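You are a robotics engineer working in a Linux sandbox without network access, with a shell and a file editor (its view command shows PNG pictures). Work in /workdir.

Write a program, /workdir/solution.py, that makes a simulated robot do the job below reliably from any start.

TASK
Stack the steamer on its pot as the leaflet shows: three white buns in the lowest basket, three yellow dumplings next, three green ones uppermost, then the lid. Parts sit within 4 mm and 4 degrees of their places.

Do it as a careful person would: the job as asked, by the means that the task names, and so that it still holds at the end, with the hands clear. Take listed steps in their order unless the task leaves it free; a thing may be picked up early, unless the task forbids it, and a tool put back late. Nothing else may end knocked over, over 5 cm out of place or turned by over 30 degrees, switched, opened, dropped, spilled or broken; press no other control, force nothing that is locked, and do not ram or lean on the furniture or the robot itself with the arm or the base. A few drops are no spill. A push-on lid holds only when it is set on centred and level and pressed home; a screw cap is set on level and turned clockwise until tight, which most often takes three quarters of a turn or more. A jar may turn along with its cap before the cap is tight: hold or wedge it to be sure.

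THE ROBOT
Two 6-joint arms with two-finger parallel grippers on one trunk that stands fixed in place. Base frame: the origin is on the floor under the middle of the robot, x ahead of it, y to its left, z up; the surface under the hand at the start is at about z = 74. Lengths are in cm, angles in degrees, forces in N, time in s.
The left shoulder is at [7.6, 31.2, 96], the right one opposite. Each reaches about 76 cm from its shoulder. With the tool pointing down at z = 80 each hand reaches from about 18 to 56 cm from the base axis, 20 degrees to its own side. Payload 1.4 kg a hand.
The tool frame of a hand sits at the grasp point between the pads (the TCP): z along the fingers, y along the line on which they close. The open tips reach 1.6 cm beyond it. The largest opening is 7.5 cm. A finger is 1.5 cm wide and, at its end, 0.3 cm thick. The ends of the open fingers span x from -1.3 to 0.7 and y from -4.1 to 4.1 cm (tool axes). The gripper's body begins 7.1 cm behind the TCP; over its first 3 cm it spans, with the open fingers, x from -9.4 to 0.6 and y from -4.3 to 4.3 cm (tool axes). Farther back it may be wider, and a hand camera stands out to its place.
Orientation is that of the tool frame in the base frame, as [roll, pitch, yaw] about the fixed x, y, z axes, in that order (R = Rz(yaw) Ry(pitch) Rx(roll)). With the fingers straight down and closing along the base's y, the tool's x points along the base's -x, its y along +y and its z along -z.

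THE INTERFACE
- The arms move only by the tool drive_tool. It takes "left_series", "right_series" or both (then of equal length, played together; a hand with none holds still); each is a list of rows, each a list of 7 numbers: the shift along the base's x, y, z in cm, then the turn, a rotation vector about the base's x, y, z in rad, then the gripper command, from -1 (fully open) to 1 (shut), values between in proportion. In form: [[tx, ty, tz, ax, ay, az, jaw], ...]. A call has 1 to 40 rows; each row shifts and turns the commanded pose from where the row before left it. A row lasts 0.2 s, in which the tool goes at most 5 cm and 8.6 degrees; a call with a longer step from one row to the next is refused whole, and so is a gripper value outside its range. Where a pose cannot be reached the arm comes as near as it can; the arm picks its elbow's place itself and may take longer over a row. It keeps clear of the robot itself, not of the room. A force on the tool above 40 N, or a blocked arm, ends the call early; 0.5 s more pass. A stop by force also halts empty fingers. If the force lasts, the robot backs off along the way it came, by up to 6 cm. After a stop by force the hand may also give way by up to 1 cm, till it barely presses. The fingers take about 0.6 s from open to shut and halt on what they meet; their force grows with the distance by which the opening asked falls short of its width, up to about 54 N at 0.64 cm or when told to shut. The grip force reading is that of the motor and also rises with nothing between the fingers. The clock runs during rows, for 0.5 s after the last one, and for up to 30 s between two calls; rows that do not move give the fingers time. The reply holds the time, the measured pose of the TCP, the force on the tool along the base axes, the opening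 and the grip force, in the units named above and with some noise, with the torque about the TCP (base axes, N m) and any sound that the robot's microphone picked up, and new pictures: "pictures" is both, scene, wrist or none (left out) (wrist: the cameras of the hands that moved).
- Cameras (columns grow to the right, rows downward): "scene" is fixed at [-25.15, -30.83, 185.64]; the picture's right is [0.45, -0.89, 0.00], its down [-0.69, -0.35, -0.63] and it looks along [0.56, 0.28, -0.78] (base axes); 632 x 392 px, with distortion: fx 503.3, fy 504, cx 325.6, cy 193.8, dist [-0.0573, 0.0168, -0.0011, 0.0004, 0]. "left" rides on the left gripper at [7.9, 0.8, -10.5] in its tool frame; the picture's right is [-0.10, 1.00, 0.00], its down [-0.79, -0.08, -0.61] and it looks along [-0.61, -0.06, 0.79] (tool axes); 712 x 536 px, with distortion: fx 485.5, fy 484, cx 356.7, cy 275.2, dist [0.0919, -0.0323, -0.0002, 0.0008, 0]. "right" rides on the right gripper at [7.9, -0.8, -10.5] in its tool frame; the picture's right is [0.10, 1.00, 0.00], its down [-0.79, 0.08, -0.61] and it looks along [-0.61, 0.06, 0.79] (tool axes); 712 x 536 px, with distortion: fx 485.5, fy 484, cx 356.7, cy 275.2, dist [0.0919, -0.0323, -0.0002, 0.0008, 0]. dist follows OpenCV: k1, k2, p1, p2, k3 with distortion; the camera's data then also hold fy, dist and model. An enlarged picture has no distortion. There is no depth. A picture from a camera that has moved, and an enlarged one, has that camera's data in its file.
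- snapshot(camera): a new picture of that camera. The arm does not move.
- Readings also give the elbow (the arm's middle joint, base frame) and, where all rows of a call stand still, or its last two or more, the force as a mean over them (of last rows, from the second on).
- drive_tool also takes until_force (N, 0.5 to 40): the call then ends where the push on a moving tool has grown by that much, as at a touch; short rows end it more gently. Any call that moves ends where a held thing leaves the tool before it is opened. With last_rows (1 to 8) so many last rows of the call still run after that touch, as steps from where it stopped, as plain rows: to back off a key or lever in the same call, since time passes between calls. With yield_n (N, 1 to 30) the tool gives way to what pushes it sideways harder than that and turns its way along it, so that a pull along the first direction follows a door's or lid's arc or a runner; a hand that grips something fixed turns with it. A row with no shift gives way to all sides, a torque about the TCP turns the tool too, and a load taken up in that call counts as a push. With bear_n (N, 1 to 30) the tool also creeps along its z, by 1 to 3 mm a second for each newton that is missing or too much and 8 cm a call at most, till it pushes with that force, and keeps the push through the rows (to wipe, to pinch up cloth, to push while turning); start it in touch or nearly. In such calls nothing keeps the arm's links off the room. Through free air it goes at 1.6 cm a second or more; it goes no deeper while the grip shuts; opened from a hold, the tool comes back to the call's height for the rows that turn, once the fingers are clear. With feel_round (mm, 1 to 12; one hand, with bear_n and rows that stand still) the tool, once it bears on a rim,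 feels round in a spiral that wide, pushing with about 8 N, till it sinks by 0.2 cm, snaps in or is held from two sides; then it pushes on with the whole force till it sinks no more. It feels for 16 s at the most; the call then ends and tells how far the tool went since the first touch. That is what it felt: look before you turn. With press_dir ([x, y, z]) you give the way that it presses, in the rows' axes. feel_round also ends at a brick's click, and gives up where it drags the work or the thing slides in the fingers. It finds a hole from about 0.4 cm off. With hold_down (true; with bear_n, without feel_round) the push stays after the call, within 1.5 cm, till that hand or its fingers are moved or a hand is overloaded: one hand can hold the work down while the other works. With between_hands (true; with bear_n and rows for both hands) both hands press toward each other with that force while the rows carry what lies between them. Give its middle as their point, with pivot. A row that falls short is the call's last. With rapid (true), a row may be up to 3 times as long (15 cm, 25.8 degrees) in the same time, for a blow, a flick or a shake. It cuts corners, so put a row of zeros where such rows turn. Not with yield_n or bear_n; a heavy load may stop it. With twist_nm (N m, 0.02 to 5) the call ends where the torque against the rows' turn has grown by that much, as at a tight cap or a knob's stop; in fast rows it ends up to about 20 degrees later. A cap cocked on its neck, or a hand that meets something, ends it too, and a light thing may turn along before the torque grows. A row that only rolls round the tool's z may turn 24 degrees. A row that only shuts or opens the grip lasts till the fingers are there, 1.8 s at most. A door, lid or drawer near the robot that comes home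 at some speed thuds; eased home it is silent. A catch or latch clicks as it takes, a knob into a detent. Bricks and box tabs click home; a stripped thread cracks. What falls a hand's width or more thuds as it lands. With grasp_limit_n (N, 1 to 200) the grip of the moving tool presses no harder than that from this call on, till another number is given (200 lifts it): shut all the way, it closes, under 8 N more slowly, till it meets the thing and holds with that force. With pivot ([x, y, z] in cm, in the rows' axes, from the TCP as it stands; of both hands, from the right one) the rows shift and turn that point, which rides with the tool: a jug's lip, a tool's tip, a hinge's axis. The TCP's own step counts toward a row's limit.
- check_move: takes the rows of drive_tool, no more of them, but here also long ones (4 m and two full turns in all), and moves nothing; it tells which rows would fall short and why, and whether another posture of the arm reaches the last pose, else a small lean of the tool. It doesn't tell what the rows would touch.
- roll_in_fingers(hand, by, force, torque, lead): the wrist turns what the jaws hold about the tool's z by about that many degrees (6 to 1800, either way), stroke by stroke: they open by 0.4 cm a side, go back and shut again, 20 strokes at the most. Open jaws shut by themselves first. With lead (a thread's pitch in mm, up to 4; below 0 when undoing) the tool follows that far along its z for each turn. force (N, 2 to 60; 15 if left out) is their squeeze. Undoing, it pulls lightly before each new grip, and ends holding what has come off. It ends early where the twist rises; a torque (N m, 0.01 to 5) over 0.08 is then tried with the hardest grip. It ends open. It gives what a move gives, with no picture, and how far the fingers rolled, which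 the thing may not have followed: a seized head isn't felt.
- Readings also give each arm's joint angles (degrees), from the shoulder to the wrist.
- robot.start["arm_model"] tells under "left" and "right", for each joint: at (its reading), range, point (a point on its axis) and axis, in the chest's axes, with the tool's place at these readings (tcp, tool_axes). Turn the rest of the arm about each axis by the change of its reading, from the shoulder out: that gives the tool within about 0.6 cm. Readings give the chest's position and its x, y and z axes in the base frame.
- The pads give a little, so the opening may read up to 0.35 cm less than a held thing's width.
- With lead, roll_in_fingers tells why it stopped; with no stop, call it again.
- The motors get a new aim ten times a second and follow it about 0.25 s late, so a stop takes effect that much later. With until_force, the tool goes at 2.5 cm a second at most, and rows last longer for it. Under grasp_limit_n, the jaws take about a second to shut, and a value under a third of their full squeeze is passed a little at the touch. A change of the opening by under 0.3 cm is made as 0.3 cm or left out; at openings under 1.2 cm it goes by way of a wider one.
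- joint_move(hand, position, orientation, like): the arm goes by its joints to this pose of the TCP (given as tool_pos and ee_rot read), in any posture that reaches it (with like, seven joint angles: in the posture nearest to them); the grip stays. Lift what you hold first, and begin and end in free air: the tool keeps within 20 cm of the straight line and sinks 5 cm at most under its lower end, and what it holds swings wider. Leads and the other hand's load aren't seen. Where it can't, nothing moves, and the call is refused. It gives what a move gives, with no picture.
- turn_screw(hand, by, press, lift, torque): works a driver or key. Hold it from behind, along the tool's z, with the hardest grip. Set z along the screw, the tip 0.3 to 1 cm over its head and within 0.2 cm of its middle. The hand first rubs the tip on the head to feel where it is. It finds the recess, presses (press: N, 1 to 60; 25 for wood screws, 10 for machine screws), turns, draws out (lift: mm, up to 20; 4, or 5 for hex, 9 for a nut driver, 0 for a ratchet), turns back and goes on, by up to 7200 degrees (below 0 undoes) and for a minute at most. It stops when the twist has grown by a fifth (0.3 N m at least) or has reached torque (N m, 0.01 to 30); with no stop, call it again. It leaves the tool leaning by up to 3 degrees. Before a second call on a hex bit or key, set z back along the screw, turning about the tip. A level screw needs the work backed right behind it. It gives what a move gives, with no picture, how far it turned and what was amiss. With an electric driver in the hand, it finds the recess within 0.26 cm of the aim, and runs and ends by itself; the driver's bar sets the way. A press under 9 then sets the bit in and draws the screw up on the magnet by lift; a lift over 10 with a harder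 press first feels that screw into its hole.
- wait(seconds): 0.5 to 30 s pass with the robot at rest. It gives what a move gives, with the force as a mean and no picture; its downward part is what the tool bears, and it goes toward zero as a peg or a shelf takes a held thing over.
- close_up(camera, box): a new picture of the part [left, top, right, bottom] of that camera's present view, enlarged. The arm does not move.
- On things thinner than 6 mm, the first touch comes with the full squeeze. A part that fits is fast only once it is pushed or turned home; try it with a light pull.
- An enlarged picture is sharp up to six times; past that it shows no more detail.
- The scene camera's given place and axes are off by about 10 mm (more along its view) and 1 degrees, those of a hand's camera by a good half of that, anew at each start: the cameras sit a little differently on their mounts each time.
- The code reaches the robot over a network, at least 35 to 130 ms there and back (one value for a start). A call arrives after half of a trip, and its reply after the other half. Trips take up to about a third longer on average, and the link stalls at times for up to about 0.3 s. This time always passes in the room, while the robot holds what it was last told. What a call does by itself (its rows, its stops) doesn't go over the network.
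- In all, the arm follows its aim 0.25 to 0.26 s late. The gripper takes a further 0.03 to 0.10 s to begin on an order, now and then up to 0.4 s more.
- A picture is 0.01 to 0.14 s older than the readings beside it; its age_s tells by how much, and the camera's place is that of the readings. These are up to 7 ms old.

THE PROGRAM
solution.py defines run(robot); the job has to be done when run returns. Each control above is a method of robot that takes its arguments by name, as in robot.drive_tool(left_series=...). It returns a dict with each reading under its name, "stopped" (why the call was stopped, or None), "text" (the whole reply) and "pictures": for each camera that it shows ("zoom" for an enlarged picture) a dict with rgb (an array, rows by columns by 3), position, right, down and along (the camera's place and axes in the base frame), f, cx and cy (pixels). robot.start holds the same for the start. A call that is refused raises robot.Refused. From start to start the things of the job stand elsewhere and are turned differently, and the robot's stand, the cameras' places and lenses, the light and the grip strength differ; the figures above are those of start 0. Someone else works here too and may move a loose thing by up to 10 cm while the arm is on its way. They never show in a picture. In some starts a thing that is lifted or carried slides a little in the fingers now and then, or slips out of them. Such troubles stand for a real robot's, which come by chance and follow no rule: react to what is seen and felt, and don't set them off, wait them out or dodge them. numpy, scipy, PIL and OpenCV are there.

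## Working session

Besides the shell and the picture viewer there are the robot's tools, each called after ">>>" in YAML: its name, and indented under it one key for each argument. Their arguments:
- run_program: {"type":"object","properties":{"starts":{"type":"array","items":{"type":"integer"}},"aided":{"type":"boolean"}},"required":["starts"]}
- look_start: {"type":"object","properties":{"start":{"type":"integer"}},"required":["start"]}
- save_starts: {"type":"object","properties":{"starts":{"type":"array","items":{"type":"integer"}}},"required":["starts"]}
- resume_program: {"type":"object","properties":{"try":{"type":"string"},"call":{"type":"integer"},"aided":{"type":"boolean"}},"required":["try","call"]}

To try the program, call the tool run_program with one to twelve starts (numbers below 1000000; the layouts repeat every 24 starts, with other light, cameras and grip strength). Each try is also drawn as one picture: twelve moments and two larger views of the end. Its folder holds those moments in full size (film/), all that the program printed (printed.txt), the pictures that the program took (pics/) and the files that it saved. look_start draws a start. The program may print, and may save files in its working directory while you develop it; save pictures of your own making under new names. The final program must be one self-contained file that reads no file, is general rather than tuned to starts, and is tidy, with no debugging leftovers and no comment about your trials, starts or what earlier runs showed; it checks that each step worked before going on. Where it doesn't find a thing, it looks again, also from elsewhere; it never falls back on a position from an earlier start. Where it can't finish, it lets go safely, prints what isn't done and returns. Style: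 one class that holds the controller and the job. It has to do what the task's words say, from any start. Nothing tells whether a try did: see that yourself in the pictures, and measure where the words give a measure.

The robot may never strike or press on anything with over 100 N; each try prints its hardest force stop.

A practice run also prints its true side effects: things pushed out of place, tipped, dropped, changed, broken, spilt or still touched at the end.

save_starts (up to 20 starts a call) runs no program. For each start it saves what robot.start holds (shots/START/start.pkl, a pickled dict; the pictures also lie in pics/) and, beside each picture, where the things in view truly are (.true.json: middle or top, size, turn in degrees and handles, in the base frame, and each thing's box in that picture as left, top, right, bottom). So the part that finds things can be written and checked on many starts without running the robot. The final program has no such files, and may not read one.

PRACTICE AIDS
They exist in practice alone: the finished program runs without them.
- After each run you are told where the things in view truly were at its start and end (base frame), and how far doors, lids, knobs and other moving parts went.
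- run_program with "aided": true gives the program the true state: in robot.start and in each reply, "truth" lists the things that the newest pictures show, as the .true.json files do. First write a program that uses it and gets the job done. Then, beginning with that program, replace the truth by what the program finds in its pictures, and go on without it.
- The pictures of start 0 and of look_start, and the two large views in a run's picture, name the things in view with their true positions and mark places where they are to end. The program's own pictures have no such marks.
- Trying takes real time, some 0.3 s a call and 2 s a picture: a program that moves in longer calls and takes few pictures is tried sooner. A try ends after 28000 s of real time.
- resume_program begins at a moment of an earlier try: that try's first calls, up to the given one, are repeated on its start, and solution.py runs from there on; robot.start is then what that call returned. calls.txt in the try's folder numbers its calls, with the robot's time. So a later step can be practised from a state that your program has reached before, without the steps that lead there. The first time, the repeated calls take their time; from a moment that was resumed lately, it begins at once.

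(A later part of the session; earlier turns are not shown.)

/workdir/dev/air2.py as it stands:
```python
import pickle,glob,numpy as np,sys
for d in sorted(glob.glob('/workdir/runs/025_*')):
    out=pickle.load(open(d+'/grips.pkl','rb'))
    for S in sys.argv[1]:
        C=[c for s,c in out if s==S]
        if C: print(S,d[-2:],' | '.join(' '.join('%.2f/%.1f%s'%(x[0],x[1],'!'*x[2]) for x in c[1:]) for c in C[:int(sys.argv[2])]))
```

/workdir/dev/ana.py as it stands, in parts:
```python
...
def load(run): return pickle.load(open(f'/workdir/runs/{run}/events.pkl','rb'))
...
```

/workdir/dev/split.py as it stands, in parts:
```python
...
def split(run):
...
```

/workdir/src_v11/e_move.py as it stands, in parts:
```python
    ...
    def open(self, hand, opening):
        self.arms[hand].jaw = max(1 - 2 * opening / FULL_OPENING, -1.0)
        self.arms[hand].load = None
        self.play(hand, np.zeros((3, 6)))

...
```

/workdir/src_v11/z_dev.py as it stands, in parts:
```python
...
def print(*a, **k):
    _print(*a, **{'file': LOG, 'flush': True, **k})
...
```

```bash
cd /workdir/dev; cat > g4a.py <<'EOF'
import pickle,glob,numpy as np
for b in ('030','032','028','024'):
    E={}
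    for d in sorted(glob.glob(f'/workdir/runs/{b}_*')):
        try: out=pickle.load(open(d+'/grips.pkl','rb'))
        except: continue
        for o in out: E.setdefault(o[0],[]).append(o)
    print(b,{k:len(v) for k,v in E.items()}, list(E.values())[0][0])
EOF
python g4a.py | cut -c1-400; grep -h "^closed" ../runs/0{29,31,33,35,36,40}_*/dev.log | awk '{print $2,$3}' | python -c "
import sys,numpy as np
E={}
for l in sys.stdin:
    k,w=l.split(); E.setdefault(k,[]).append(float(w))
for k in ('bun','green','shumai'):
    w=np.sort(E[k]); print(k,len(w),w[:14],np.percentile(w,[10,25,50,75,90,100]))"
```

```text
030 {'A': 106, 'B': 106, 'C': 106, 'D': 106} ('A', [(4.51, 0.2, False, 98.8), (3.45, 3.1, False, 102.7), (3.45, 2.2, False, 103.5)], 0)
032 {'b': 57, 'c': 47, 'd': 56, 'a': 37} ('b', 0, [('close', 3.18, 3.8, np.float64(1.212080853355971), 1, 111.3, 51), ('then', 3.18, 3.8, np.float64(1.2008075885764669), 1, 112.5, 52), ('up', 2.74, 5.6, np.float64(2.6801929421706205), 5, 115.5, 53), ('down', 2.74, 5.9, np.float64(2.441549236023377), 4, 118.1, 54), ('setback', 6.03, 0.0, np.float64(2.5651398035138158), 0, 120.3, 56)])
028 {'a': 92, 'b': 129, 'c': 95, 'd': 61} ('a', 0, [('close', 3.23, 5.9, np.float64(1.4660632779654463), 0, 97.5, 52), ('close', 3.19, 4.1, np.float64(1.465962891616627), 0, 98.4, 53), ('up', 3.19, 4.2, np.float64(1.5214254341093465), 2, 100.9, 54), ('down', 3.19, 4.1, np.float64(1.4612030057674872), 0, 103.3, 55)])
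024 {'A': 96, 'B': 96, 'C': 96} ('A', [(4.09, 0.1, False, 105.8), (3.45, 11.8, False, 107.0), (3.17, 3.2, True, 108.1)])
bun 259 [0.   0.01 3.22 3.3  3.4  3.5  3.5  3.61 3.65 3.67 3.67 3.69 3.69 3.7 ] [3.78 3.9  4.04 4.06 4.14 4.44]
green 216 [2.71 2.9  2.93 2.93 2.95 3.   3.   3.04 3.04 3.07 3.07 3.14 3.16 3.17] [3.25  3.36  3.435 3.5   3.58  3.72 ]
shumai 242 [2.25 2.81 2.83 2.84 2.88 2.9  2.9  2.9  2.9  2.91 2.91 2.91 2.92 2.92] [2.93 2.96 3.02 3.11 3.17 3.36]
```

```bash
cd /workdir/dev; python air2.py DG 14 | cut -c1-330; python - <<'EOF'
import pickle,glob,numpy as np
for d in sorted(glob.glob('/workdir/runs/025_*')):
    out=pickle.load(open(d+'/grips.pkl','rb'))
    for S in 'DG':
        C=[c for s,c in out if s==S]
        if C: print(S,d[-2:],len(C),'min',min(x[0] for c in C for x in c),'stops',sum(any(x[2] for x in c) for c in C))
E={}
for d in sorted(glob.glob('/workdir/runs/030_*')):
    for s,c,i in pickle.load(open(d+'/grips.pkl','rb')): E.setdefault(s,[]).append((c[1][0],c[1][3]-c[0][3],c[2][0]))
for s in E:
    a=np.array(E[s]); print(s,np.sort(a[:,0])[:12],np.percentile(a[:,0],[25,50,75,100]),np.percentile(a[:,1],[0,50,100]))
EOF
cat gr.py | head -30; ls ../runs/02[123]_start0/; cut -c1-300 ../runs/023_start0/printed.txt | head -20
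```

```text
D t0 3.41/1.2 3.41/0.6! | 3.23/1.3 3.23/1.8 | 3.23/1.4 3.23/1.8 | 3.26/1.6! 3.26/1.5 | 3.37/0.8! 3.37/1.2 | 3.39/0.6! 3.39/0.5 | 3.41/0.2! 3.41/1.0 | 3.41/0.5 3.41/0.7! | 3.26/1.7! 3.26/1.4 | 3.37/1.1! 3.37/1.1 | 3.39/0.6! 3.39/0.7 | 3.41/1.0! 3.41/1.0 | 3.26/6.3! 3.41/0.0 | 3.41/0.1 3.41/0.1
G t1 3.70/0.0 3.41/0.1! 3.32/0.0 | 3.72/0.0 3.32/0.0 3.32/0.0 | 3.72/0.0 3.32/0.0 3.32/0.0 | 3.72/0.1 3.32/0.2 3.32/0.0 | 3.72/0.0 3.32/0.0 3.32/0.1 | 3.72/0.0 3.32/0.0 3.32/0.0 | 3.72/0.0 3.32/0.0 3.32/0.1 | 3.72/0.1 3.32/0.0 3.32/0.1 | 3.72/0.0 3.32/0.1 3.32/0.4 | 3.74/0.0 3.32/0.0 3.32/0.1 | 3.74/0.0 3.32/0.1 3.32/0.0 | 3.74/
G 10 3.70/0.0 3.22/1.4 3.22/1.3 | 3.74/0.1 3.33/0.9! 3.33/0.6 | 3.74/0.0 3.37/1.3! 3.37/0.7 | 3.66/0.0 3.37/1.2 3.37/0.8! | 3.66/0.0 3.33/0.1 3.33/0.0 | 3.74/0.0 3.33/0.0 3.33/0.1 | 3.74/0.1 3.33/0.0 3.33/0.0 | 3.74/0.0 3.33/0.0 3.33/0.0 | 3.74/0.1 3.33/0.0 3.33/0.0 | 3.74/0.1 3.33/0.0 3.33/0.0 | 3.74/0.1 3.33/0.1 3.33/0.1 | 3.7
G 12 3.66/0.2 3.30/1.7! 3.30/1.7 | 3.70/0.0 3.30/1.4! 3.30/1.9 | 3.70/0.0 3.23/2.6! 3.23/2.1 | 3.74/0.0 3.38/1.3! 3.38/1.4 | 3.66/0.1 3.30/4.1! 3.33/0.5 | 3.71/0.1 3.33/0.2 3.33/0.3 | 3.73/0.0 3.33/0.3 3.33/0.6 | 3.73/0.0 3.34/0.3 3.34/0.2 | 3.74/0.1 3.34/0.2 3.34/0.7 | 3.74/0.1 3.34/0.6 3.34/0.7 | 3.65/0.1 3.34/0.5 3.34/0.4 | 3
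G t2 3.70/0.1 3.28/1.7! 3.28/1.8 | 3.67/0.0 3.22/2.8! 3.21/2.4 | 3.71/0.0 3.35/2.0! 3.35/1.6 | 3.74/0.1 3.37/1.9! 3.37/1.1 | 3.67/0.1 3.19/2.5! 3.19/2.7 | 3.70/0.0 3.28/1.6! 3.28/1.6 | 3.67/0.0 3.30/1.2! 3.30/1.4 | 3.70/0.0 3.33/1.5! 3.33/2.0 | 3.72/0.1 3.36/1.6! 3.36/1.0 | 3.65/0.4 3.30/1.9! 3.30/1.7 | 3.70/0.1 3.30/1.4! 3.30/2
D t3 3.41/1.4! 3.41/1.5 | 3.25/2.0! 3.25/2.0 | 3.38/0.8! 3.38/1.6 | 3.41/1.5! 3.41/0.8 | 3.38/0.4! 3.38/0.0 | 3.38/0.2 3.38/0.1 | 3.38/0.1 3.38/0.1 | 3.38/0.2 3.38/0.1 | 3.38/0.1 3.38/0.0 | 3.38/0.0 3.38/0.1 | 3.38/0.1 3.38/0.1 | 3.38/0.1 3.38/0.1 | 3.38/0.1 3.38/0.1 | 3.38/0.0 3.38/0.0
G t4 3.70/0.0 3.20/1.8 3.20/1.7 | 3.70/0.0 3.33/0.7 3.33/1.1 | 3.71/0.0 3.34/1.1! 3.34/1.2 | 3.74/0.0 3.34/0.7 3.36/0.8 | 3.66/0.1 2.59/10.8! 3.33/0.0
G t5 3.66/0.0 3.37/1.2 3.37/0.8 | 3.70/0.1 3.40/0.5! 3.30/0.2 | 3.70/0.1 3.33/0.5 3.33/0.4 | 3.73/0.1 3.33/0.7 3.33/0.8 | 3.73/0.0 3.33/0.4 3.33/0.1 | 3.73/0.2 3.37/0.9 3.37/0.4 | 3.66/0.0 3.37/0.2 3.37/0.4 | 3.66/0.1 3.37/0.0 3.37/0.4 | 3.66/0.0 3.37/0.1 3.37/0.3 | 3.66/0.1 3.37/0.1 3.37/0.3 | 3.66/0.1 3.37/0.1 3.37/0.0 | 3.70/
D t6 3.25/1.5! 3.25/1.7 | 3.38/1.2! 3.38/1.4 | 3.30/1.4 3.30/2.0 | 3.38/1.0! 3.38/0.1 | 3.38/0.0 3.38/0.1 | 3.38/0.0 3.38/0.0 | 3.38/0.1 3.38/0.0 | 3.38/0.0 3.38/0.1 | 3.38/0.2 3.38/0.1 | 3.38/0.1 3.38/0.1 | 3.38/0.0 3.38/0.1 | 3.38/0.1 3.38/0.0 | 3.38/0.1 3.38/0.0 | 3.38/0.1 3.38/0.1
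G t7 3.70/0.0 3.17/2.2! 3.17/1.9 | 3.70/0.2 3.23/1.5! 3.23/2.2 | 3.73/0.1 3.33/0.2! 3.33/1.0 | 3.73/0.1 3.20/1.9! 3.20/2.2 | 3.70/0.1 3.27/1.1 3.27/1.8 | 3.66/0.0 3.27/1.8! 3.27/1.9 | 3.66/0.0 3.23/1.7! 3.27/1.7 | 3.66/0.1 3.27/1.9! 3.27/1.4 | 3.66/0.0 3.17/2.3! 3.17/1.9 | 3.70/0.2 3.23/1.8! 3.23/1.4 | 3.73/0.0 3.23/1.7! 3.23/1.
D t8 3.40/0.0 3.40/0.1 | 3.40/0.1 3.40/0.6 | 3.38/0.0 3.38/0.1 | 3.38/0.0 3.38/0.0 | 3.38/0.1 3.38/0.0 | 3.38/0.2 3.38/0.1 | 3.38/0.0 3.38/0.1 | 3.38/0.1 3.38/0.0 | 3.38/0.1 3.38/0.1 | 3.38/0.0 3.38/0.0 | 3.38/0.1 3.38/0.0 | 3.38/0.1 3.38/0.1 | 3.38/0.0 3.38/0.0 | 3.38/0.0 3.37/0.1
G t9 3.70/0.1 3.30/1.6! 3.30/1.7 | 3.70/0.1 3.23/1.8! 3.25/1.6 | 3.76/0.1 3.36/0.8 3.36/1.2! | 3.67/0.1 3.21/2.2! 3.23/2.1 | 3.74/0.1 3.36/1.2! 3.36/1.7 | 3.65/0.0 3.38/0.1 3.38/0.3 | 3.70/0.1 3.36/0.0 3.36/0.4 | 3.65/0.1 3.36/0.1 3.36/0.1 | 3.65/0.0 3.36/0.3 3.36/0.7 | 3.67/0.0 3.36/0.2 3.36/0.5 | 3.67/0.0 3.38/0.1 3.38/0.0 | 3
D t0 36 min 3.23 stops 11
G t1 36 min 3.32 stops 1
G 10 36 min 3.22 stops 3
G 12 36 min 3.23 stops 5
G t2 36 min 3.08 stops 36
D t3 36 min 3.25 stops 5
G t4 5 min 2.59 stops 2
G t5 36 min 3.3 stops 1
D t6 36 min 3.25 stops 3
G t7 36 min 3.17 stops 20
D t8 36 min 3.35 stops 0
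G t9 36 min 3.21 stops 5
A [2.77 2.79 2.8  2.83 2.94 2.95 2.95 2.95 2.97 3.   3.05 3.05] [3.255 3.4   3.45  3.67 ] [3.6 3.8 4.4]
B [2.66 2.8  2.86 2.88 2.95 2.95 2.98 2.98 3.   3.02 3.07 3.1 ] [3.2625 3.435  3.5    3.68  ] [5.5 5.8 6.2]
C [2.7  2.74 2.75 2.83 2.83 2.86 2.87 2.87 2.88 2.9  2.95 2.97] [3.28  3.365 3.42  3.52 ] [5.5 5.8 6.2]
D [2.74 2.9  2.91 2.91 3.   3.   3.02 3.02 3.04 3.08 3.12 3.2 ] [3.3725 3.535  3.7    3.85  ] [4.9 5.2 5.8]
import pickle,sys,glob
for d in sorted(glob.glob(f'/workdir/runs/{sys.argv[1]}_*')):
    out=pickle.load(open(d+'/grips.pkl','rb')); print(d)
    for s in sorted({o[0] for o in out}):
        print(' ',s,' '.join('/'.join('%.2f%s'%(x[0],'!'*x[2]) for x in c[1:])+'(%.0f)'%c[-1][1] for k,c in out if k==s))
../runs/021_start0/:
calls.txt
film
film.png
printed.txt
solution.py

../runs/022_start0/:
calls.txt
film
film.png
printed.txt
solution.py

../runs/023_start0/:
calls.txt
film
film.png
printed.txt
solution.py
6.8>6.84/0.0(1.6) 
7.5>7.46/0.1(1.0) 0>0.00/20.3(5.4) w>0.00/20.3(1.1) w>0.00/20.8(1.2) w>0.00/21.7(1.1) w>0.00/20.9(1.1) w>0.00/19.7(1.1) w>0.00/20.4(1.1) w>0.00/20.2(1.2) 
7.5>7.50/0.1(1.2) 0>0.00/0.0(5.4) w>0.00/0.1(1.1) w>0.00/0.1(1.1) w>0.00/0.1(1.1) w>0.00/0.0(1.1) w>0.00/0.1(1.2) w>0.00/0.0(1.1) w>0.00/0.0(1.1) 
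7.5>7.50/0.1(1.2) 0>0.00/11.4(5.6) w>0.00/11.3(1.2) w>0.00/11.4(1.0) w>0.00/11.3(1.2) w>0.00/11.2(1.1) w>0.00/10.8(1.2) w>0.00/11.1(1.1) w>0.00/11.6(1.1) 
5.1>5.08/0.0(1.2) 
4.15>4.18/0.0(1.0) w>4.18/0.0(1.1) w>4.18/0.1(1.2) 5.1>5.08/0.1(1.0) 
4.15>4.18/0.1(1.0) w>4.18/0.1(1.2) w>4.18/0.1(1.1) 5.1>5.08/0.1(1.0) 
4.15>4.18/0.2(1.1) w>4.18/0.1(1.1) w>4.18/0.0(1.1) 5.1>5.08/0.0(1.0) 
4.15>4.18/0.1(1.0) w>4.18/0.1(1.2) w>4.18/0.1(1.1) 5.1>5.08/0.0(1.0) 
4.15>4.18/0.1(1.1) w>4.18/0.0(1.1) w>4.18/0.0(1.1) 5.1>5.08/0.0(1.0) 
4.15>4.18/0.0(1.1) w>4.18/0.0(1.1) w>4.18/0.0(1.2) 5.1>5.08/0.0(1.0) 
4.15>4.18/0.1(1.0) w>4.18/0.2(1.1) w>4.18/0.1(1.1) 5.1>5.08/0.0(1.1) 
4.15>4.18/0.1(0.8) w>4.18/0.0(1.1) w>4.18/0.1(1.1) 5.1>5.08/0.0(1.0) 
4.15>4.18/0.1(1.1) w>4.18/0.0(1.1) w>4.18/0.0(1.1) 5.1>5.08/0.0(1.0) 
4.15>4.18/0.1(1.0) w>4.18/0.0(1.1) w>4.18/0.0(1.1) 5.1>5.08/0.1(1.1) 
4.15>4.18/0.0(1.0) w>4.18/0.2(1.1) w>4.18/0.1(1.1) 5.1>5.08/0.2(1.0) 
4.15>4.18/0.2(1.1) w>4.18/0.0(1.1) w>4.18/0.2(1.1) 5.1>5.08/0.1(1.0) 
3.0>2.99/0.0(1.0) w>2.99/0.0(1.2) w>2.99/0.1(1.1) 5.1>5.08/0.1(1.0) 
3.0>2.99/0.0(1.0) w>2.99/0.0(1.1) w>2.99/0.1(1.2) 5.1>5.08/0.1(1.0) 
3.0>2.99/0.1(1.0) w>2.99/0.1(1.1) w>2.99/0.0(1.1) 5.1>5.08/0.1(1.0) 
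```

```bash
cd /workdir; ls; ls src dev; cmp solution.py final_v11.py && echo same; wc -l solution.py
```

```text
dev
final.sh
final_v10.py
final_v11.py
mk.sh
pics
runs
shots
solution.py
src
src_v1
src_v10
src_v11
src_v2
src_v3
src_v4
src_v5
src_v6
src_v7
src_v8
src_v9
start0
dev:
acc.py
air.py
air2.py
ana.py
base.py
bask.py
brief.py
cal.py
cal2.py
cal3.py
cal4.py
cal5.py
cases
cl.py
col2.pkl
col2.py
common.py
drops.py
e1.py
e2.py
e3.py
e4.py
e40.py
e41.py
e42.py
e5.py
e6.py
e7.py
ed.py
feel.py
fs.py
g0.py
g1.py
g2.py
g3.py
g4.py
g4a.py
g5.py
g6.py
g7.py
g8.py
gauge.py
gr.py
gr10.py
gr11.py
gr12.py
gr13.py
gr2.py
gr3.py
gr4.py
gr5.py
gr6.py
gr7.py
gr8.py
gr9.py
grip.py
held.py
hk.py
kin.py
lint.py
m0.png
m1.png
m2.png
m3.png
mont.py
mv.py
off.py
p1.py
p2.py
p3.py
p4.py
p5.py
p6.py
pin.py
q.py
q1.py
q2.py
r1.py
r2.py
r3.py
r4.py
r5.py
r6.py
r7.py
r8.py
r9.py
rc.pkl
rc.py
rc2.py
rc3.pkl
rc3.py
rel.py
rep.py
replay.py
sl2.py
slips.py
split.py
st.py
t.png
t1.py
t10.py
t11.py
t12.py
t13.py
t14.py
t15.py
t16.py
t17.py
t2.png
t2.py
t20.py
t21.py
t22.py
t23.py
t24.py
t25.py
t26.py
t27.py
t28.py
t29.py
t29_b.txt
t29_base.txt
t3.py
t4.py
t40.py
t43.py
t5.py
t6.py
t7.py
t8.py
t9.py
tile.py
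tr.py
wd.py
wid.py
wid2.py
x1.py
x2.py

src:
a_head.py
b_est.py
c_find.py
d_plan.py
e_move.py
f_job.py
z_dev.py
same
1966 solution.py
```

```bash
cd /workdir; cat src/a_head.py; cat src/e_move.py
```

```text
"""Stack the dumpling steamer on its pot as the leaflet shows.

Both hand cameras look at the table. One Kalman filter matches the outlines of the
parts to the pictures and so learns where the parts are and how each arm truly
differs from its readings. Every part is then picked, measured in the hand, set
down and checked, in the order of the leaflet. Lengths are in cm, angles in degrees.
"""
from contextlib import suppress

import cv2
import numpy as np
from numpy.linalg import inv, norm
from scipy.spatial.distance import cdist
from scipy.spatial.transform import Rotation


class Record:
    """A bundle of named values."""

    def __init__(self, **values):
        self.__dict__.update(values)


class Setback(Exception):
    """A step did not work out as planned."""


class Impasse(Exception):
    """The job cannot be finished."""


# ---------------------------------------------------------------- the robot
HANDS = ("left", "right")
OTHER = {"left": "right", "right": "left"}
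SIDE = {"left": 1, "right": -1}
UP = np.array([0.0, 0.0, 1.0])
AXES = np.eye(3)[[2, 1, 1, 1, 0, 2]]
UPPER_ARM, FOREARM, ELBOW_SET = 26.4, np.hypot(6, 24.5), np.arctan2(6, 24.5)
STRETCH = 51.0                                   # shoulder to wrist, just short of straight
JOINT_LOW = np.array([-100, -80, 15, -83, -82, -113])
JOINT_HIGH = np.array([100, 112, 165, 83, 82, 113])
FRICTION = np.array([0.33, 0.2, 0.5, 0.65, 0.58, 0.77])  # how far an unloaded joint trails its aim
DRAG = np.array([0, 0.14, 0.09, 0.35, 1.2, 0])           # and how much farther for each N m on it
DROOP = np.array([0, 0.04, 0.02, 0.1, 0.7, 0])           # how far it gives to each N m of the arm's weight
GIVE = np.array([0.7, 0.7, 0.7, 5.7, 5.7, 5.7])          # and to each N m of a load
DRIFT = np.array([0.03, 0.03, 0.03, 0.05, 0.05, 0.05])   # how far the commanded pose may stray from its record
SHOULDER_LIFT = np.eye(6)[1]
BACKLASH = np.array([0.18, 0.075, 0.02, 0.02, 0.07, 0.05])
LEAD_IN = 1.2 * np.eye(6)[0]                     # a last swing that takes up the backlash of the first joint
LINK_MASSES = ((1, (0, 0, 13), 1.2), (2, (-5, 0, 12), 1.0), (3, (0, 0, 5), 0.45),
               (4, (0, 0, 1), 0.4), (5, (0, 0, 7), 0.7))
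FREE_PACE, LADEN_PACE = 4.0, 2.5                 # cm a row
FULL_OPENING = 7.5
TRUNK_FRONT, TRUNK_TOP = 15.0, 94.0
ARM_MARGIN = 2.0                                 # extra room between the two arms
VIEW_LEAD = 22.0                                 # from the fingers' line to the clear part of the picture
FINGERTIP = (0.55, 0.13, 1.6)                    # x, y beyond the pad, z

# What the filter learns about an arm, six numbers each: usual value and spread.
ARM_ERRORS = {
    "zero": (np.zeros(6), [2, 2, 2, 2.5, 2.5, 2.5]),
    "stand": (np.zeros(6), [1, 1, 1, 1, 1, 1]),
    "mount": (np.zeros(6), [0.5, 0.5, 0.5, 0.7, 0.7, 0.7]),
    "play": (BACKLASH, [0.02, 0.03, 0.03, 0.03, 0.04, 0.04]),
    "sag": ([0, 0.04, 0.03, 0.35, 0.8, 0.5], [0.01, 0.04, 0.04, 0.25, 0.4, 0.3]),
    "wobble": (np.zeros(6), [0.06, 0.06, 0.06, 0.1, 0.1, 0.1]),
    "illusion": (np.zeros(6), [0.1, 0.1, 0.1, 2, 2, 2]),   # how far off a dumpling seems between the fingers
}

# ---------------------------------------------------------------- the parts
TABLE, BOARD_TOP = 74.0, 75.2
FOOT, FLOOR = 0.8, 1.2                           # a basket's foot and slats, above its bottom
WALL = 7.55                                      # radius of the middle of a basket's wall
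RING = 3.65                                      # radius on which the dumplings sit
LAYERS = ("bun", "shumai", "green")

# rings: (radius, height, half that shows it); hull: (radius, height) of a convex body;
# solids: (inner radius, outer radius, bottom, top); spots: (radius, height) showing the tint.
SHAPES = {
    "pot": Record(
        radius=8.3, height=6.0, tint="plain", spots=[(7.8, 6.0)],
        rings=[(8.27, 6.0, "far"), (8.3, 6.0, "near"), (7.35, 5.82, "far face"), (7.42, 5.96, "near face")],
        sides=[], solids=[(7.3, 8.3, 0, 6.0), (0, 7.4, 0, 0.3)]),
    "basket": Record(
        radius=7.9, height=5.8, tint="bamboo", spots=[(7.55, 5.8)],
        rings=[(8.0, 5.8, "far"), (7.97, 5.78, "near"), (7.28, 5.67, "far face"), (7.31, 5.74, "near face"),
               (7.97, 0.77, "near")],
        sides=[(7.95, 1.2, 5.5)], solids=[(7.2, 7.9, FOOT, 5.8), (0, 7.0, 0, FLOOR)]),
    "lid": Record(
        radius=7.9, height=5.9, tint="bamboo", spots=[(5.0, 3.6)],
        rings=[(8.0, 2.93, "far"), (7.98, 2.98, "near"), (7.98, 0.79, "near")],
        sides=[(7.97, 1.1, 2.8)], solids=[(0, 7.9, FOOT, 3.1), (0, 5.0, 0, 3.8), (0, 3.0, 0, 4.1), (0, 1.2, 0, 5.9)]),
    "bun": Record(
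        radius=2.3, height=3.4, tint="white", spots=[(1.0, 2.6)], sides=[],
        hull=[(1.5, 0), (2.0, 0.3), (2.22, 0.8), (2.29, 1.35), (2.2, 1.95), (1.76, 2.55), (1.05, 2.97), (0.48, 3.4)],
        solids=[(0, 2.3, 0, 1.9), (0, 1.8, 0, 2.6), (0, 0.9, 0, 3.4)]),
    "shumai": Record(
        radius=1.85, height=3.2, tint="golden", spots=[(0.8, 3.0)], sides=[],
        hull=[(1.55, 0), (1.77, 0.3), (1.8, 1.0), (1.78, 2.9)],
        solids=[(0, 1.85, 0, 3.2)]),
    "green": Record(
        radius=2.0, height=3.2, tint="green", spots=[(0.9, 2.4)], sides=[],
        hull=[(1.3, 0), (1.75, 0.28), (1.95, 0.75), (2.0, 1.27), (1.92, 1.85), (1.54, 2.4), (0.92, 2.8), (0.42, 3.2)],
        solids=[(0, 2.0, 0, 1.8), (0, 1.6, 0, 2.45), (0, 0.8, 0, 3.2)]),
}
HANDLE = np.array([(8.5, 2.2), (9.6, 2.05), (10.3, 1.3), (10.3, -1.3), (9.6, -2.05), (8.5, -2.2)])
HANDLE_HEIGHT, HANDLE_WIRE = 4.75, 0.33
BOARD_SIZE = np.array([40.0, 12.0])
LEAFLET_BEHIND, LEAFLET_LEAN, LEAFLET_TOP = 13.5, 0.45, 101.0
WORK_AREA = ((16, 94), (-32, 54))

# How a part is held: at which height and where on the fingers, how wide they may read on it and when
# just clear of it, and how hard they grip; its mass (kg).
HOLDS = {
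    "basket": Record(height=4.9, pinch=(0, 0, 0), widths=(0.33, 1.05), loose=1.55, force=35, mass=0.09),
    "lid": Record(height=5.25, pinch=(0, 0, 1.0), widths=(1.6, 2.65), loose=3.2, force=25, mass=0.08),
    "bun": Record(height=1.35, pinch=(0.3, 0, 0.9), widths=(2.8, 4.7), loose=5.1, force=2, mass=0.03),
    "shumai": Record(height=2.1, pinch=(0.3, 0, 0.85), widths=(2.0, 3.8), loose=4.15, force=4, mass=0.02),
    "green": Record(height=1.27, pinch=(0.3, 0, 0.9), widths=(2.3, 4.1), loose=4.5, force=2, mass=0.02),
}
DROPS = (0, 0.4, 0.8)                            # heights over the slats at which a dumpling may be let go
RIM_GAP = 0.35                                   # room that the fingers keep to the basket as they let go
REACH_MARGIN = 0.7                               # a held basket may hang this much farther out than planned
LIFT = 3.5                                       # how far above its grip a hand is clear of a part
PARTS = {"basket": 3, "lid": 1, "pot": 1, "green": 3, "shumai": 3, "bun": 3}

# Tolerances of a trim: shifts along and turns about x, y, z.
ROUGH = (0.25, 0.25, 0.6, 2.5, 2.5, 2.5)
GRASPING = (0.15, 0.15, 0.18, 2.5, 2.5, 2.5)
AIMING = (0.08, 0.08, 0.2, 3, 3, 3)
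SETTING = (0.12, 0.12, 0.27, 5, 5, 5)
SEATING = (0.09, 0.09, 0.2, 1.3, 1.3, 1.3)

# How far a placed part may be off: sideways, in height, in tilt and in the turn of its slats.
SOFT_LIMITS, LIMITS, TASK_LIMITS = (0.31, 0.4, 10, 1), (0.28, 0.28, 2.5, 2.3), (0.4, 0.4, 4, 4)

# Tool poses well above the table: place, heading, tilt.
PARKED = {"left": ((27, 44, 98), 0, 10), "right": ((28, -30, 98), 0, 10)}
SURVEY = {
    "left": (((44, 20, 98), -35, 12), ((50, 30, 94), -70, 15), ((58, 34, 97), 5, 32), ((60, 20, 96), -10, 35),
             ((52, 8, 98), -35, 25), ((36, 8, 95), -75, 12)),
    "right": (((40, 2, 96), 45, 18), ((52, -4, 98), 45, 32), ((42, -14, 97), 0, 14), ((27, -10, 96), 50, 2),
              ((30, 2, 96), 20, 14), ((44, 2, 94), 80, 25)),
}
SEARCH_PLACES = ((50, 16), (36, 0), (60, 30), (74, 34), (76, 16), (62, 2), (48, -14), (28, -10), (36, -24))

OUTLINE_ERROR = np.array([0.03, 0.03, 0.03, 0.2, 0.2, 0.2])
SOFT_OUTLINE_ERROR = np.array([0.05, 0.05, 0.05, 3, 3, 3])

# Spreads of a thing's pose: shifts along x, y, z and tilts about x, y.
STANDING = (1.0, 1.0, 0.02, 0.1, 0.1)            # newly found on a flat top
NUDGED = (0.5, 0.5, 0.05, 0.5, 0.5)              # touched where it stands
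SHIFTED = (0.25, 0.25, 0.05, 0.5, 0.5)           # touched in the stack
CARRIED = (0.08, 0.04, 0.08, 0.8, 0.8)           # after a move in the fingers
SLID = (0.7, 0.7, 0.7, 6, 6)                     # after a slide in the fingers, or askew in the stack
TUMBLED = (0.6, 0.6, 0.6, 12, 12)                # newly found, and not upright

# The tilts at which a dumpling that fell may come to rest, and those of the tool that sets it upright.
RESTS = {"bun": (0, 95, 140), "shumai": (0, 90, 180), "green": (0, 95, 140)}
STRAY_TILTS = np.arange(-48, 61, 4.0)


# ---------------------------------------------------------------- geometry
def frame(shift=(0, 0, 0), turn=(0, 0, 0)):
    """Transforms from shifts and rotation vectors. Like all helpers here, it takes stacks."""
    shift, turn = np.broadcast_arrays(np.asarray(shift, float), np.asarray(turn, float))
    pose = np.zeros(shift.shape[:-1] + (4, 4))
    rotation = Rotation.from_rotvec(np.radians(turn).reshape(-1, 3)).as_matrix()
    pose[..., :3, :3] = rotation.reshape(shift.shape[:-1] + (3, 3))
    pose[..., :3, 3] = shift
    pose[..., 3, 3] = 1
    return pose


def nudge(six):
    return frame(six[..., :3], six[..., 3:])


def spin(axis, angle):
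    return frame(turn=np.asarray(angle, float)[..., None] * np.eye(3)[axis])


def apply(pose, points):
    return np.asarray(points) @ np.swapaxes(pose[..., :3, :3], -1, -2) + pose[..., None, :3, 3]


def step(start, end):
    """The shift and the rotation vector, in outer axes, from one pose to another."""
    rotation = end[..., :3, :3] @ np.swapaxes(start[..., :3, :3], -1, -2)
    turn = Rotation.from_matrix(rotation.reshape(-1, 3, 3)).as_rotvec(degrees=True)
    return np.concatenate([end[..., :3, 3] - start[..., :3, 3], turn.reshape(rotation.shape[:-1])], -1)


def unit(vectors):
    return vectors / np.maximum(norm(vectors, axis=-1, keepdims=True), 1e-9)


def level(angle):
    angle = np.radians(angle)
    return np.stack([np.cos(angle), np.sin(angle), 0 * angle], -1)


def bearing(vector):
    return np.degrees(np.arctan2(vector[..., 1], vector[..., 0]))


def wrap(angle, period=360):
    return (angle + period / 2) % period - period / 2


def grid(*axes):
    return [a.ravel() for a in np.meshgrid(*axes, indexing="ij")]


def tool_pose(place, heading, tilt):
    """Fingers down, then raised by tilt toward heading; the camera hangs below and behind."""
    return frame(place) @ spin(2, heading) @ spin(1, 180 - np.asarray(tilt, float))


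# ---------------------------------------------------------------- the arm as it reads
def shoulder(hand):
    return np.array([6.0, 30.0 * SIDE[hand], 96.0])


def links(hand, joints):
    """The frames of the six joints and of the tool."""
    origins = (shoulder(hand), (2, 0, 0), (0, 0, UPPER_ARM), (-6, 0, 24.5), (0, 0, 7.41), (0, 0, 0))
    frames = [np.eye(4)]
    for i, origin in enumerate(origins):
        frames.append(frames[-1] @ frame(origin, joints[..., i, None] * AXES[i]))
    return frames[1:] + [frames[-1] @ frame((4.4, 0, 16.62))]


def forward(hand, joints):
    return links(hand, joints)[-1]


def inverse(hand, pose):
    """Joint angles for a tool pose, and the room left to the arm's limits (below 0: out of reach)."""
    x_axis, z_axis = pose[..., :3, 0], pose[..., :3, 2]
    wrist = pose[..., :3, 3] - 4.4 * x_axis - 16.62 * z_axis - shoulder(hand)
    swing = bearing(wrist)
    ahead, across = level(swing), level(swing + 90)
    pitch = np.arctan2((z_axis * ahead).sum(-1), z_axis[..., 2]) % (2 * np.pi)
    out = norm(wrist[..., :2], axis=-1) - 2 - 7.41 * np.sin(pitch)
    up = wrist[..., 2] - 7.41 * np.cos(pitch)
    span = np.hypot(out, up)
    bend = np.arccos(np.clip((span ** 2 - UPPER_ARM ** 2 - FOREARM ** 2) / (2 * UPPER_ARM * FOREARM), -1, 1))
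    lean = np.arctan2(out, up) - np.arctan2(FOREARM * np.sin(bend), UPPER_ARM + FOREARM * np.cos(bend))
    unrolled = ahead * np.cos(pitch)[..., None] - np.sin(pitch)[..., None] * UP
    roll = np.arctan2((np.cross(unrolled, x_axis) * z_axis).sum(-1), (unrolled * x_axis).sum(-1))
    yaw = -np.arcsin(np.clip((z_axis * across).sum(-1), -1, 1))
    elbow = bend + ELBOW_SET
    joints = np.degrees(np.stack([np.radians(swing), lean, elbow, pitch - lean - elbow, yaw, roll], -1))
    room = np.minimum(joints - JOINT_LOW, JOINT_HIGH - joints).min(-1) / 5
    return joints, np.minimum(room, STRETCH - span)


def parked(hand):
    return inverse(hand, tool_pose(*PARKED[hand]))[0]


def weight_torques(hand, joints, masses=LINK_MASSES):
    """The torque (N m) that masses on the links, each (link, centre, kg), put on each joint."""
    frames = links(hand, joints)
    torques = np.zeros(joints.shape)
    for link, centre, mass in masses:
        centre = apply(frames[link], [centre])[..., 0, :]
        for j in range(min(link + 1, 6)):
            moment = np.cross(centre - frames[j][..., :3, 3], (0, 0, -0.0981 * mass))
            torques[..., j] += (moment * (frames[j][..., :3, :3] @ AXES[j])).sum(-1)
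    return torques


def above(hand, pose, height, tip=0):
    """Tool poses raised by a height and tipped up on the way, as a stretched arm has to lift them."""
    place = pose[..., :3, 3]
    sideways = level(bearing(place - shoulder(hand)) - 90)
    return frame(place + height * UP, np.asarray(0.9 * height + tip)[..., None] * sideways) @ frame(-place) @ pose


def finger(side, opening):
    """Points on the edges of one wedge-shaped finger, in the tool frame."""
    low, high = np.arange(1.6, -7.1, -0.43), np.r_[np.arange(1.6, -5, -0.4), -5, -6, -7]
    z = np.r_[low, high]
    x = np.r_[0.65 + 0 * low, np.interp(-high, [-1.6, 0.3, 2.4, 3.9, 5, 7], [-0.7, -2.3, -4.4, -6.2, -8.6, -9.4])]
    thickness = np.interp(-z, [-1.6, -0.8, 1.1, 2.5, 7], [0.3, 0.45, 0.52, 1.05, 2.4])
    return np.vstack([np.c_[x, side * (opening / 2 + t), z] for t in (0 * z, thickness)])


# ---------------------------------------------------------------- pictures
def project(view, points):
    """Pixels of points given in the camera's frame."""
    depth = np.maximum(points[..., 2], 1.0)
    x, y = points[..., 0] / depth, points[..., 1] / depth
    k1, k2, p1, p2 = view.distortion[:4]
    r2 = np.minimum(x * x + y * y, 1.5)
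    gain = 1 + r2 * (k1 + k2 * r2)
    return np.stack([x * gain + 2 * p1 * x * y + p2 * (r2 + 2 * x * x),
                     y * gain + 2 * p2 * x * y + p1 * (r2 + 2 * y * y)], -1) * view.focal + view.centre


def lookup(image, pixels, *layer):
    """Values of an image (or of layers of a stack of images) at the nearest pixels."""
    rows, columns = image.shape[-2:]
    return image[(*layer, np.clip(pixels[..., 1] + 0.5, 0, rows - 1).astype(int),
                  np.clip(pixels[..., 0] + 0.5, 0, columns - 1).astype(int))]
< truncated lines 308-361 >
... keep = (sight * outward).sum(1) * (1 if "near" in half else -1) > 0.02
            if "face" in half:
                keep &= sight[:, 2] > 0.25
            points.append(ring[keep])
            tangents.append(np.cross(UP, outward[keep]))
    for radius, bottom, top in shape.sides:
        heights = np.arange(bottom, top, 0.4)
        if norm(eye[:2]) > max(1.1 * radius, 0.5 * eye[2]):
            for side in (-1, 1):
                angle = bearing(eye) + side * np.degrees(np.arccos(radius / norm(eye[:2])))
                points.append(radius * level(angle) + np.outer(heights, UP))
                tangents.append(np.tile(UP, (len(heights), 1)))
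    return np.vstack(points), np.vstack(tangents)


def distance(kind, points):
    """How far points lie outside a part (below 0: inside), in the part's frame."""
    radius, height = np.hypot(points[..., 0], points[..., 1]), points[..., 2]
    least = np.inf
    for inner, outer, bottom, top in SHAPES[kind].solids:
        out = np.maximum(radius - outer, inner - radius) if inner else radius - outer
        up = np.maximum(height - top, bottom - height)
        least = np.minimum(least, np.hypot(np.maximum(out, 0), np.maximum(up, 0)) + np.minimum(np.maximum(out, up), 0))
    return least


def surface(kind):
    """Points on a part's rims, in its frame."""
    circle = level(np.arange(0, 360, 30.0 if kind in LAYERS else 12.0))
    rims = SHAPES[kind].hull[:4] if kind in LAYERS else [(7.0, 0), (7.9, FOOT), SHAPES[kind].rings[0][:2]]
    return np.vstack([radius * circle + (0, 0, height) for radius, height in rims])


def body_grip(kind, heading, tilt, roll):
    """The tool's pose in the frame of a dumpling or the lid that it holds."""
    hold = HOLDS[kind]
    return tool_pose(hold.height * UP, heading, tilt) @ spin(2, roll) @ frame(np.negative(hold.pinch))


def middle(kind):
    return 0.47 * SHAPES[kind].height * UP


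def seat_height(kind, below):
    """How far above a pot's or basket's bottom a part rests in or on it."""
    return FLOOR if kind in LAYERS else SHAPES[below].height - FOOT


def lowest(kind, pose):
    """The height of a dumpling's lowest point."""
    radii, heights = np.array(SHAPES[kind].hull).T
    return pose[2, 3] + (heights * pose[2, 2] - radii * norm(pose[:2, 2])).min()


def leaning_cost(uprightness):
    """How bad it is to let go of a dumpling that leans, by the cosine of its tilt. A little does not matter."""
    return np.interp(np.degrees(np.arccos(np.clip(uprightness, -1, 1))), (0, 30, 70, 180), (0, 0.3, 2, 4))


def wall_grip(heading, tilt, side):
    """The tool's pose in the frame of a basket whose wall it pinches."""
    height = HOLDS["basket"].height + np.clip(0.02 * (tilt - 45), -0.2, 0.4)
    return tool_pose(WALL * level(heading + 90 * side) + 0.15 * level(heading) + np.outer(height, UP), heading, tilt)


def blocks(kind, points, eye):
    """Which points a part hides from an eye, all in the part's frame."""
    ray = eye - points
    hidden = np.zeros(len(points), bool)
    a, b = (ray[:, :2] ** 2).sum(1) + 1e-9, (ray[:, :2] * points[:, :2]).sum(1)
    for inner, outer, bottom, top in SHAPES[kind].solids:
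        radius = (inner + outer) / 2 if inner else outer - 0.15
        root = np.sqrt(np.maximum(b * b - a * ((points[:, :2] ** 2).sum(1) - radius ** 2), 0))
        enter, leave = (-b - root) / a, (-b + root) / a
        for first, last in ((enter, enter), (leave, leave)) if inner else ((enter, leave),):
            first, last = np.maximum(first, 0), np.minimum(last, 1)
            heights = points[:, 2] + np.array([first, last]) * ray[:, 2]
            hidden |= (root > 0) & (first <= last) & (heights.max(0) > bottom + 0.05) & (heights.min(0) < top - 0.12)
    return hidden


def edge_pixels(view, pose, points, tangents):
    """Pixels of edge points of a part at a pose in the camera's frame, and the normals there."""
    pixels = project(view, apply(pose, points))
    along = unit(project(view, apply(pose, points + 0.05 * tangents)) - pixels)
    return pixels, along[..., ::-1] * (1, -1)


def edge_score(view, maps, poses, points, tangents):
    """For each pose, the summed edge strength under the outline and the number of points in view."""
    normals = edge_pixels(view, poses[len(poses) // 2], points, tangents)[1]
    directions = np.round(bearing(normals) / 22.5).astype(int) % 8
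    pixels = project(view, apply(poses, points))
    shown = lookup(view.clear, pixels) > 0
    return (lookup(maps, pixels, directions) * shown).sum(1) / 255, shown.sum(1)


def trace(view, pixels, normals, reach):
    """How far along each normal the picture's edge lies, and whether there is one."""
    offsets = np.arange(-reach - 1, reach + 1.1, 0.5)
    line = pixels[:, None] + offsets[:, None] * normals[:, None]
    along = normals[:, None, ::-1] * (1, -1)
    colours = sum(cv2.remap(view.soft, (line + k * along).astype(np.float32), None, cv2.INTER_LINEAR)
                  for k in (-2, 0, 2)) / 3
    slope, offsets = norm(colours[:, 2:] - colours[:, :-2], axis=2), offsets[1:-1]
    peaks = (slope[:, 1:-1] >= slope[:, :-2]) & (slope[:, 1:-1] >= slope[:, 2:])
    best = np.argmax(peaks * slope[:, 1:-1] * np.exp(-0.5 * (offsets[1:-1] / reach) ** 2), 1)
    rows = np.arange(len(pixels))
    before, at, after = (slope[rows, best + k] for k in range(3))
    shift = 0.25 * (before - after) / np.minimum(before - 2 * at + after, -1e-6)
    return offsets[best + 1] + np.clip(shift, -0.25, 0.25), peaks[rows, best] & (at > view.grain)


    # ------------------------------------------------------------ moving
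    def take_in(self, reply, hand=None, path=()):
        """Note a reply's readings. The slack in a joint's gear follows the way that it last went."""
        posture = {}
        for name in HANDS:
            joints, slack = self.read_joints(reply, name), self.posture[name].slack
            stops = [self.posture[name].joints, *(path[:-1] if name == hand else ()), joints]
            for change in np.diff(stops, axis=0):
                slack = np.clip(slack - change / BACKLASH, -1, 1)
            posture[name] = Record(joints=joints, slack=slack, opening=reply[name + "_gripper_width"],
                                   grip=reply[name + "_grip_force"])
        self.assume(posture)

    def series(self, hand, rows):
        jaw = self.arms[hand].jaw
        return {hand + "_series": [[*row[:3].tolist(), *np.radians(row[3:]).tolist(), jaw] for row in rows]}

    def play(self, hand, rows, path=(), **options):
        """Send rows to a hand. Whatever ends them early is a setback."""
        for first in range(0, len(rows), 40):
            reply = self.robot.drive_tool(**self.series(hand, rows[first:first + 40]), **options)
            self.take_in(reply, hand, path)
            short = reply["stopped"] or "short by" in reply["text"]
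            if short: print("SHORT", self.robot.n, reply["stopped"], [l for l in reply["text"].split("\n") if "short by" in l])  # DEV
            if self.has_lost_load(hand):
                thing, self.arms[hand].load = self.arms[hand].load, None
                self.realign(hand, reply)
                self.lose(thing)
                raise Setback(f"the {thing.kind} slipped out of the {hand} hand")
            if short:
                self.realign(hand, reply)
                raise Setback(f"the {hand} hand was stopped")

    def realign(self, hand, reply):
        """After a call that ended early, give the arm a known aim again, at which it stays where it is."""
        joints = self.posture[hand].joints
        self.arms[hand].aim = joints + self.lag(hand, joints, np.zeros(6))
        pose = forward(hand, self.arms[hand].aim)
        angles = Rotation.from_matrix(pose[:3, :3]).as_euler("xyz", degrees=True)
        with suppress(self.robot.Refused):
            self.take_in(self.robot.joint_move(hand=hand, position=pose[:3, 3].tolist(), orientation=angles.tolist(),
                                               like=list(reply[hand + "_joint angles"])))

    def has_lost_load(self, hand):
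        load = self.arms[hand].load
        return bool(load) and self.posture[hand].opening < HOLDS[load.kind].widths[0]

    def lag(self, hand, joints, way):
        """How far each joint's aim must lie beyond it for it to move that way (0: to stay put)."""
        arm = self.arms[hand]
        own, load = weight_torques(hand, joints), np.zeros(6)
        if arm.load:
            centre = apply(self.own_pose(arm.load), [2 * UP])[0]
            load = weight_torques(hand, joints, [(6, centre, HOLDS[arm.load.kind].mass)])
        friction = FRICTION + DRAG * abs(own + load) + arm.extra_lag[(way > 0).astype(int), np.arange(6)]
        return way * friction - DROOP * own - GIVE * load

    def learn_lag(self, hand, way):
        """Explain where the joints that moved have stopped: by a drift of the commanded pose, else by friction."""
        arm, joints = self.arms[hand], self.posture[hand].joints
        surprise = abs(way) * np.clip(arm.aim - joints - self.lag(hand, joints, way), -3, 3)
        drifts = inv(step(forward(hand, arm.aim), forward(hand, arm.aim + 0.01 * np.eye(6))).T / 0.01) * DRIFT
        felt = drifts * abs(way)[:, None]
        drift = drifts @ felt.T @ np.linalg.solve(felt @ felt.T + 0.3 ** 2 * np.eye(6), surprise)
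        arm.aim = arm.aim - drift
        arm.extra_lag[(way > 0).astype(int), np.arange(6)] += 0.25 * np.clip(way * (surprise - drift), -0.6, 0.6)

    def drive(self, hand, path, pace):
        """Follow joint waypoints at pace (cm a row). Each joint's aim leads it by its lag."""
        arm = self.arms[hand]
        start = joints = self.posture[hand].joints
        aims = [arm.aim]
        for goal in path:
            way = np.sign(goal - joints) * (abs(goal - joints) > 0.03)
            if way.any():
                ahead, needed = aims[-1] - joints, self.lag(hand, goal, way)
                stuck = (abs(goal - joints) < 1) & (way * (ahead - needed) > 0) & (abs(ahead - needed) < 1.5)
                taut = joints + np.where(stuck, ahead, self.lag(hand, joints, 0.85 * way))
                aims += self.subdivide(hand, aims[-1], taut, 4.5, ease=False)
                aims += self.subdivide(hand, taut, goal + np.where(stuck, ahead, needed), pace, ease=True)
                start, joints = joints, goal
        if len(aims) > 1:
            poses = forward(hand, np.array(aims + aims[-1:]))
            arm.aim = aims[-1]
            self.play(hand, step(poses[:-1], poses[1:]), path)
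            moved = self.posture[hand].joints - start
            self.learn_lag(hand, np.sign(moved) * (abs(moved) > (0.25 if len(path) == 1 else 1.5)))

    @staticmethod
    def subdivide(hand, start, end, pace, ease):
        """Aims from start to end, one a row."""
        shares = np.linspace(0, 1, 41)
        poses = forward(hand, start + shares[:, None] * (end - start))
        steps = step(poses[:-1], poses[1:])
        rows = np.r_[0, np.cumsum(np.maximum(norm(steps[:, :3], axis=1), norm(steps[:, 3:], axis=1) / 1.8))] / pace
        times = np.linspace(0, 1, int(rows[-1] * (1.5 if ease else 1)) + 2)[1:]
        if ease:
            times = times ** 2 * (3 - 2 * times)
        return [start + share * (end - start) for share in np.interp(times * rows[-1], rows, shares)]

    def travel(self, hand, joints):
        """Go a long way. If the other arm is in the way and free, it is parked first."""
        try:
            path = self.route(hand, joints)
        except Setback:
            if self.arms[OTHER[hand]].load:
                raise
            self.park(OTHER[hand])
            path = self.route(hand, joints)
        self.drive(hand, path, LADEN_PACE if self.arms[hand].load else FREE_PACE)

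    def park(self, hand):
        self.drive(hand, self.route(hand, parked(hand)), FREE_PACE)

    def slide(self, hand, *poses):
        """Go a short way, slowly and straight."""
        self.drive(hand, self.solve(hand, np.array(poses))[0], 0.8)

    def sunk(self, hand, goal, point):
        """The joints at which the shoulder alone has lowered a point of the tool to the height of its goal."""
        joints = self.posture[hand].joints
        for _ in range(2):
            heights = apply(self.tool(hand, joints=joints + np.outer((0, 1), SHOULDER_LIFT)), [point])[:, 0, 2]
            joints = joints + SHOULDER_LIFT * (apply(goal, [point])[0, 2] - heights[0]) / (heights[1] - heights[0])
        return joints

    def settle(self, hand, goal, tolerance, point=(0, 0, 0), tries=6, hovering=False):
        """Trim a point of the tool onto its goal, or, hovering, to where the shoulder will lower it onto it.

        Shoulder and elbow move in jerks, so they are used last.
        """
        for _ in range(tries):
            joints = self.sunk(hand, goal, point) if hovering else self.posture[hand].joints
            poses = self.tool(hand, joints=joints + 0.1 * np.eye(7, 6, -1)) @ frame(point)
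            error = step(poses[0], goal @ frame(point)) / tolerance
            if abs(error).max() < 1:
                return True
            for used in ((1, hovering, 0, 1, 1, 1), (1, 1, 0, 1, 1, 1), (1, 1, 1, 1, 1, 1)):
                slopes = step(poses[0], poses[1:]).T / 0.1 / np.array(tolerance)[:, None] * used
                change = np.linalg.solve(slopes.T @ slopes + 0.05 * np.eye(6), slopes.T @ error)
                if abs(error - slopes @ change).max() < 0.7:
                    break
            change[abs(slopes * change).max(0) < 0.3] = 0
            change *= min(1, 5 / (abs(change).max() + 1e-9))
            if hovering and abs(change[1]) < 0.4:
                change[1] = 0
            change += (change != 0) * BACKLASH * (self.posture[hand].slack + np.sign(change))
            self.drive(hand, [self.posture[hand].joints + change], 0.6)
        return False

    def open(self, hand, opening):
        self.arms[hand].jaw = max(1 - 2 * opening / FULL_OPENING, -1.0)
        self.arms[hand].load = None
        self.play(hand, np.zeros((3, 6)))

    def close(self, hand, kind):
        """Shut the fingers with a limited force, and anew if they halt short of it. Returns their opening."""
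        hold = HOLDS[kind]
        for again in range(3):
            if again:
                self.open(hand, hold.loose)
            self.arms[hand].jaw = 1.0
            self.play(hand, np.zeros((18, 6)), grasp_limit_n=hold.force)
            first = self.posture[hand]
            self.take_in(self.robot.wait(seconds=0.5))
            now = self.posture[hand]
            print("   grip", kind, first.opening, first.grip, now.opening, now.grip)  # DEV
            if (first.grip + now.grip) / 2 > 0.8 * hold.force or not hold.widths[0] < now.opening < hold.widths[1]:
                break
        return now.opening

    def look(self, hand):
        self.take_in(self.robot.wait(seconds=0.5))
        return self.study(self.develop(hand, self.robot.snapshot(camera=hand)["pictures"][hand]))
```

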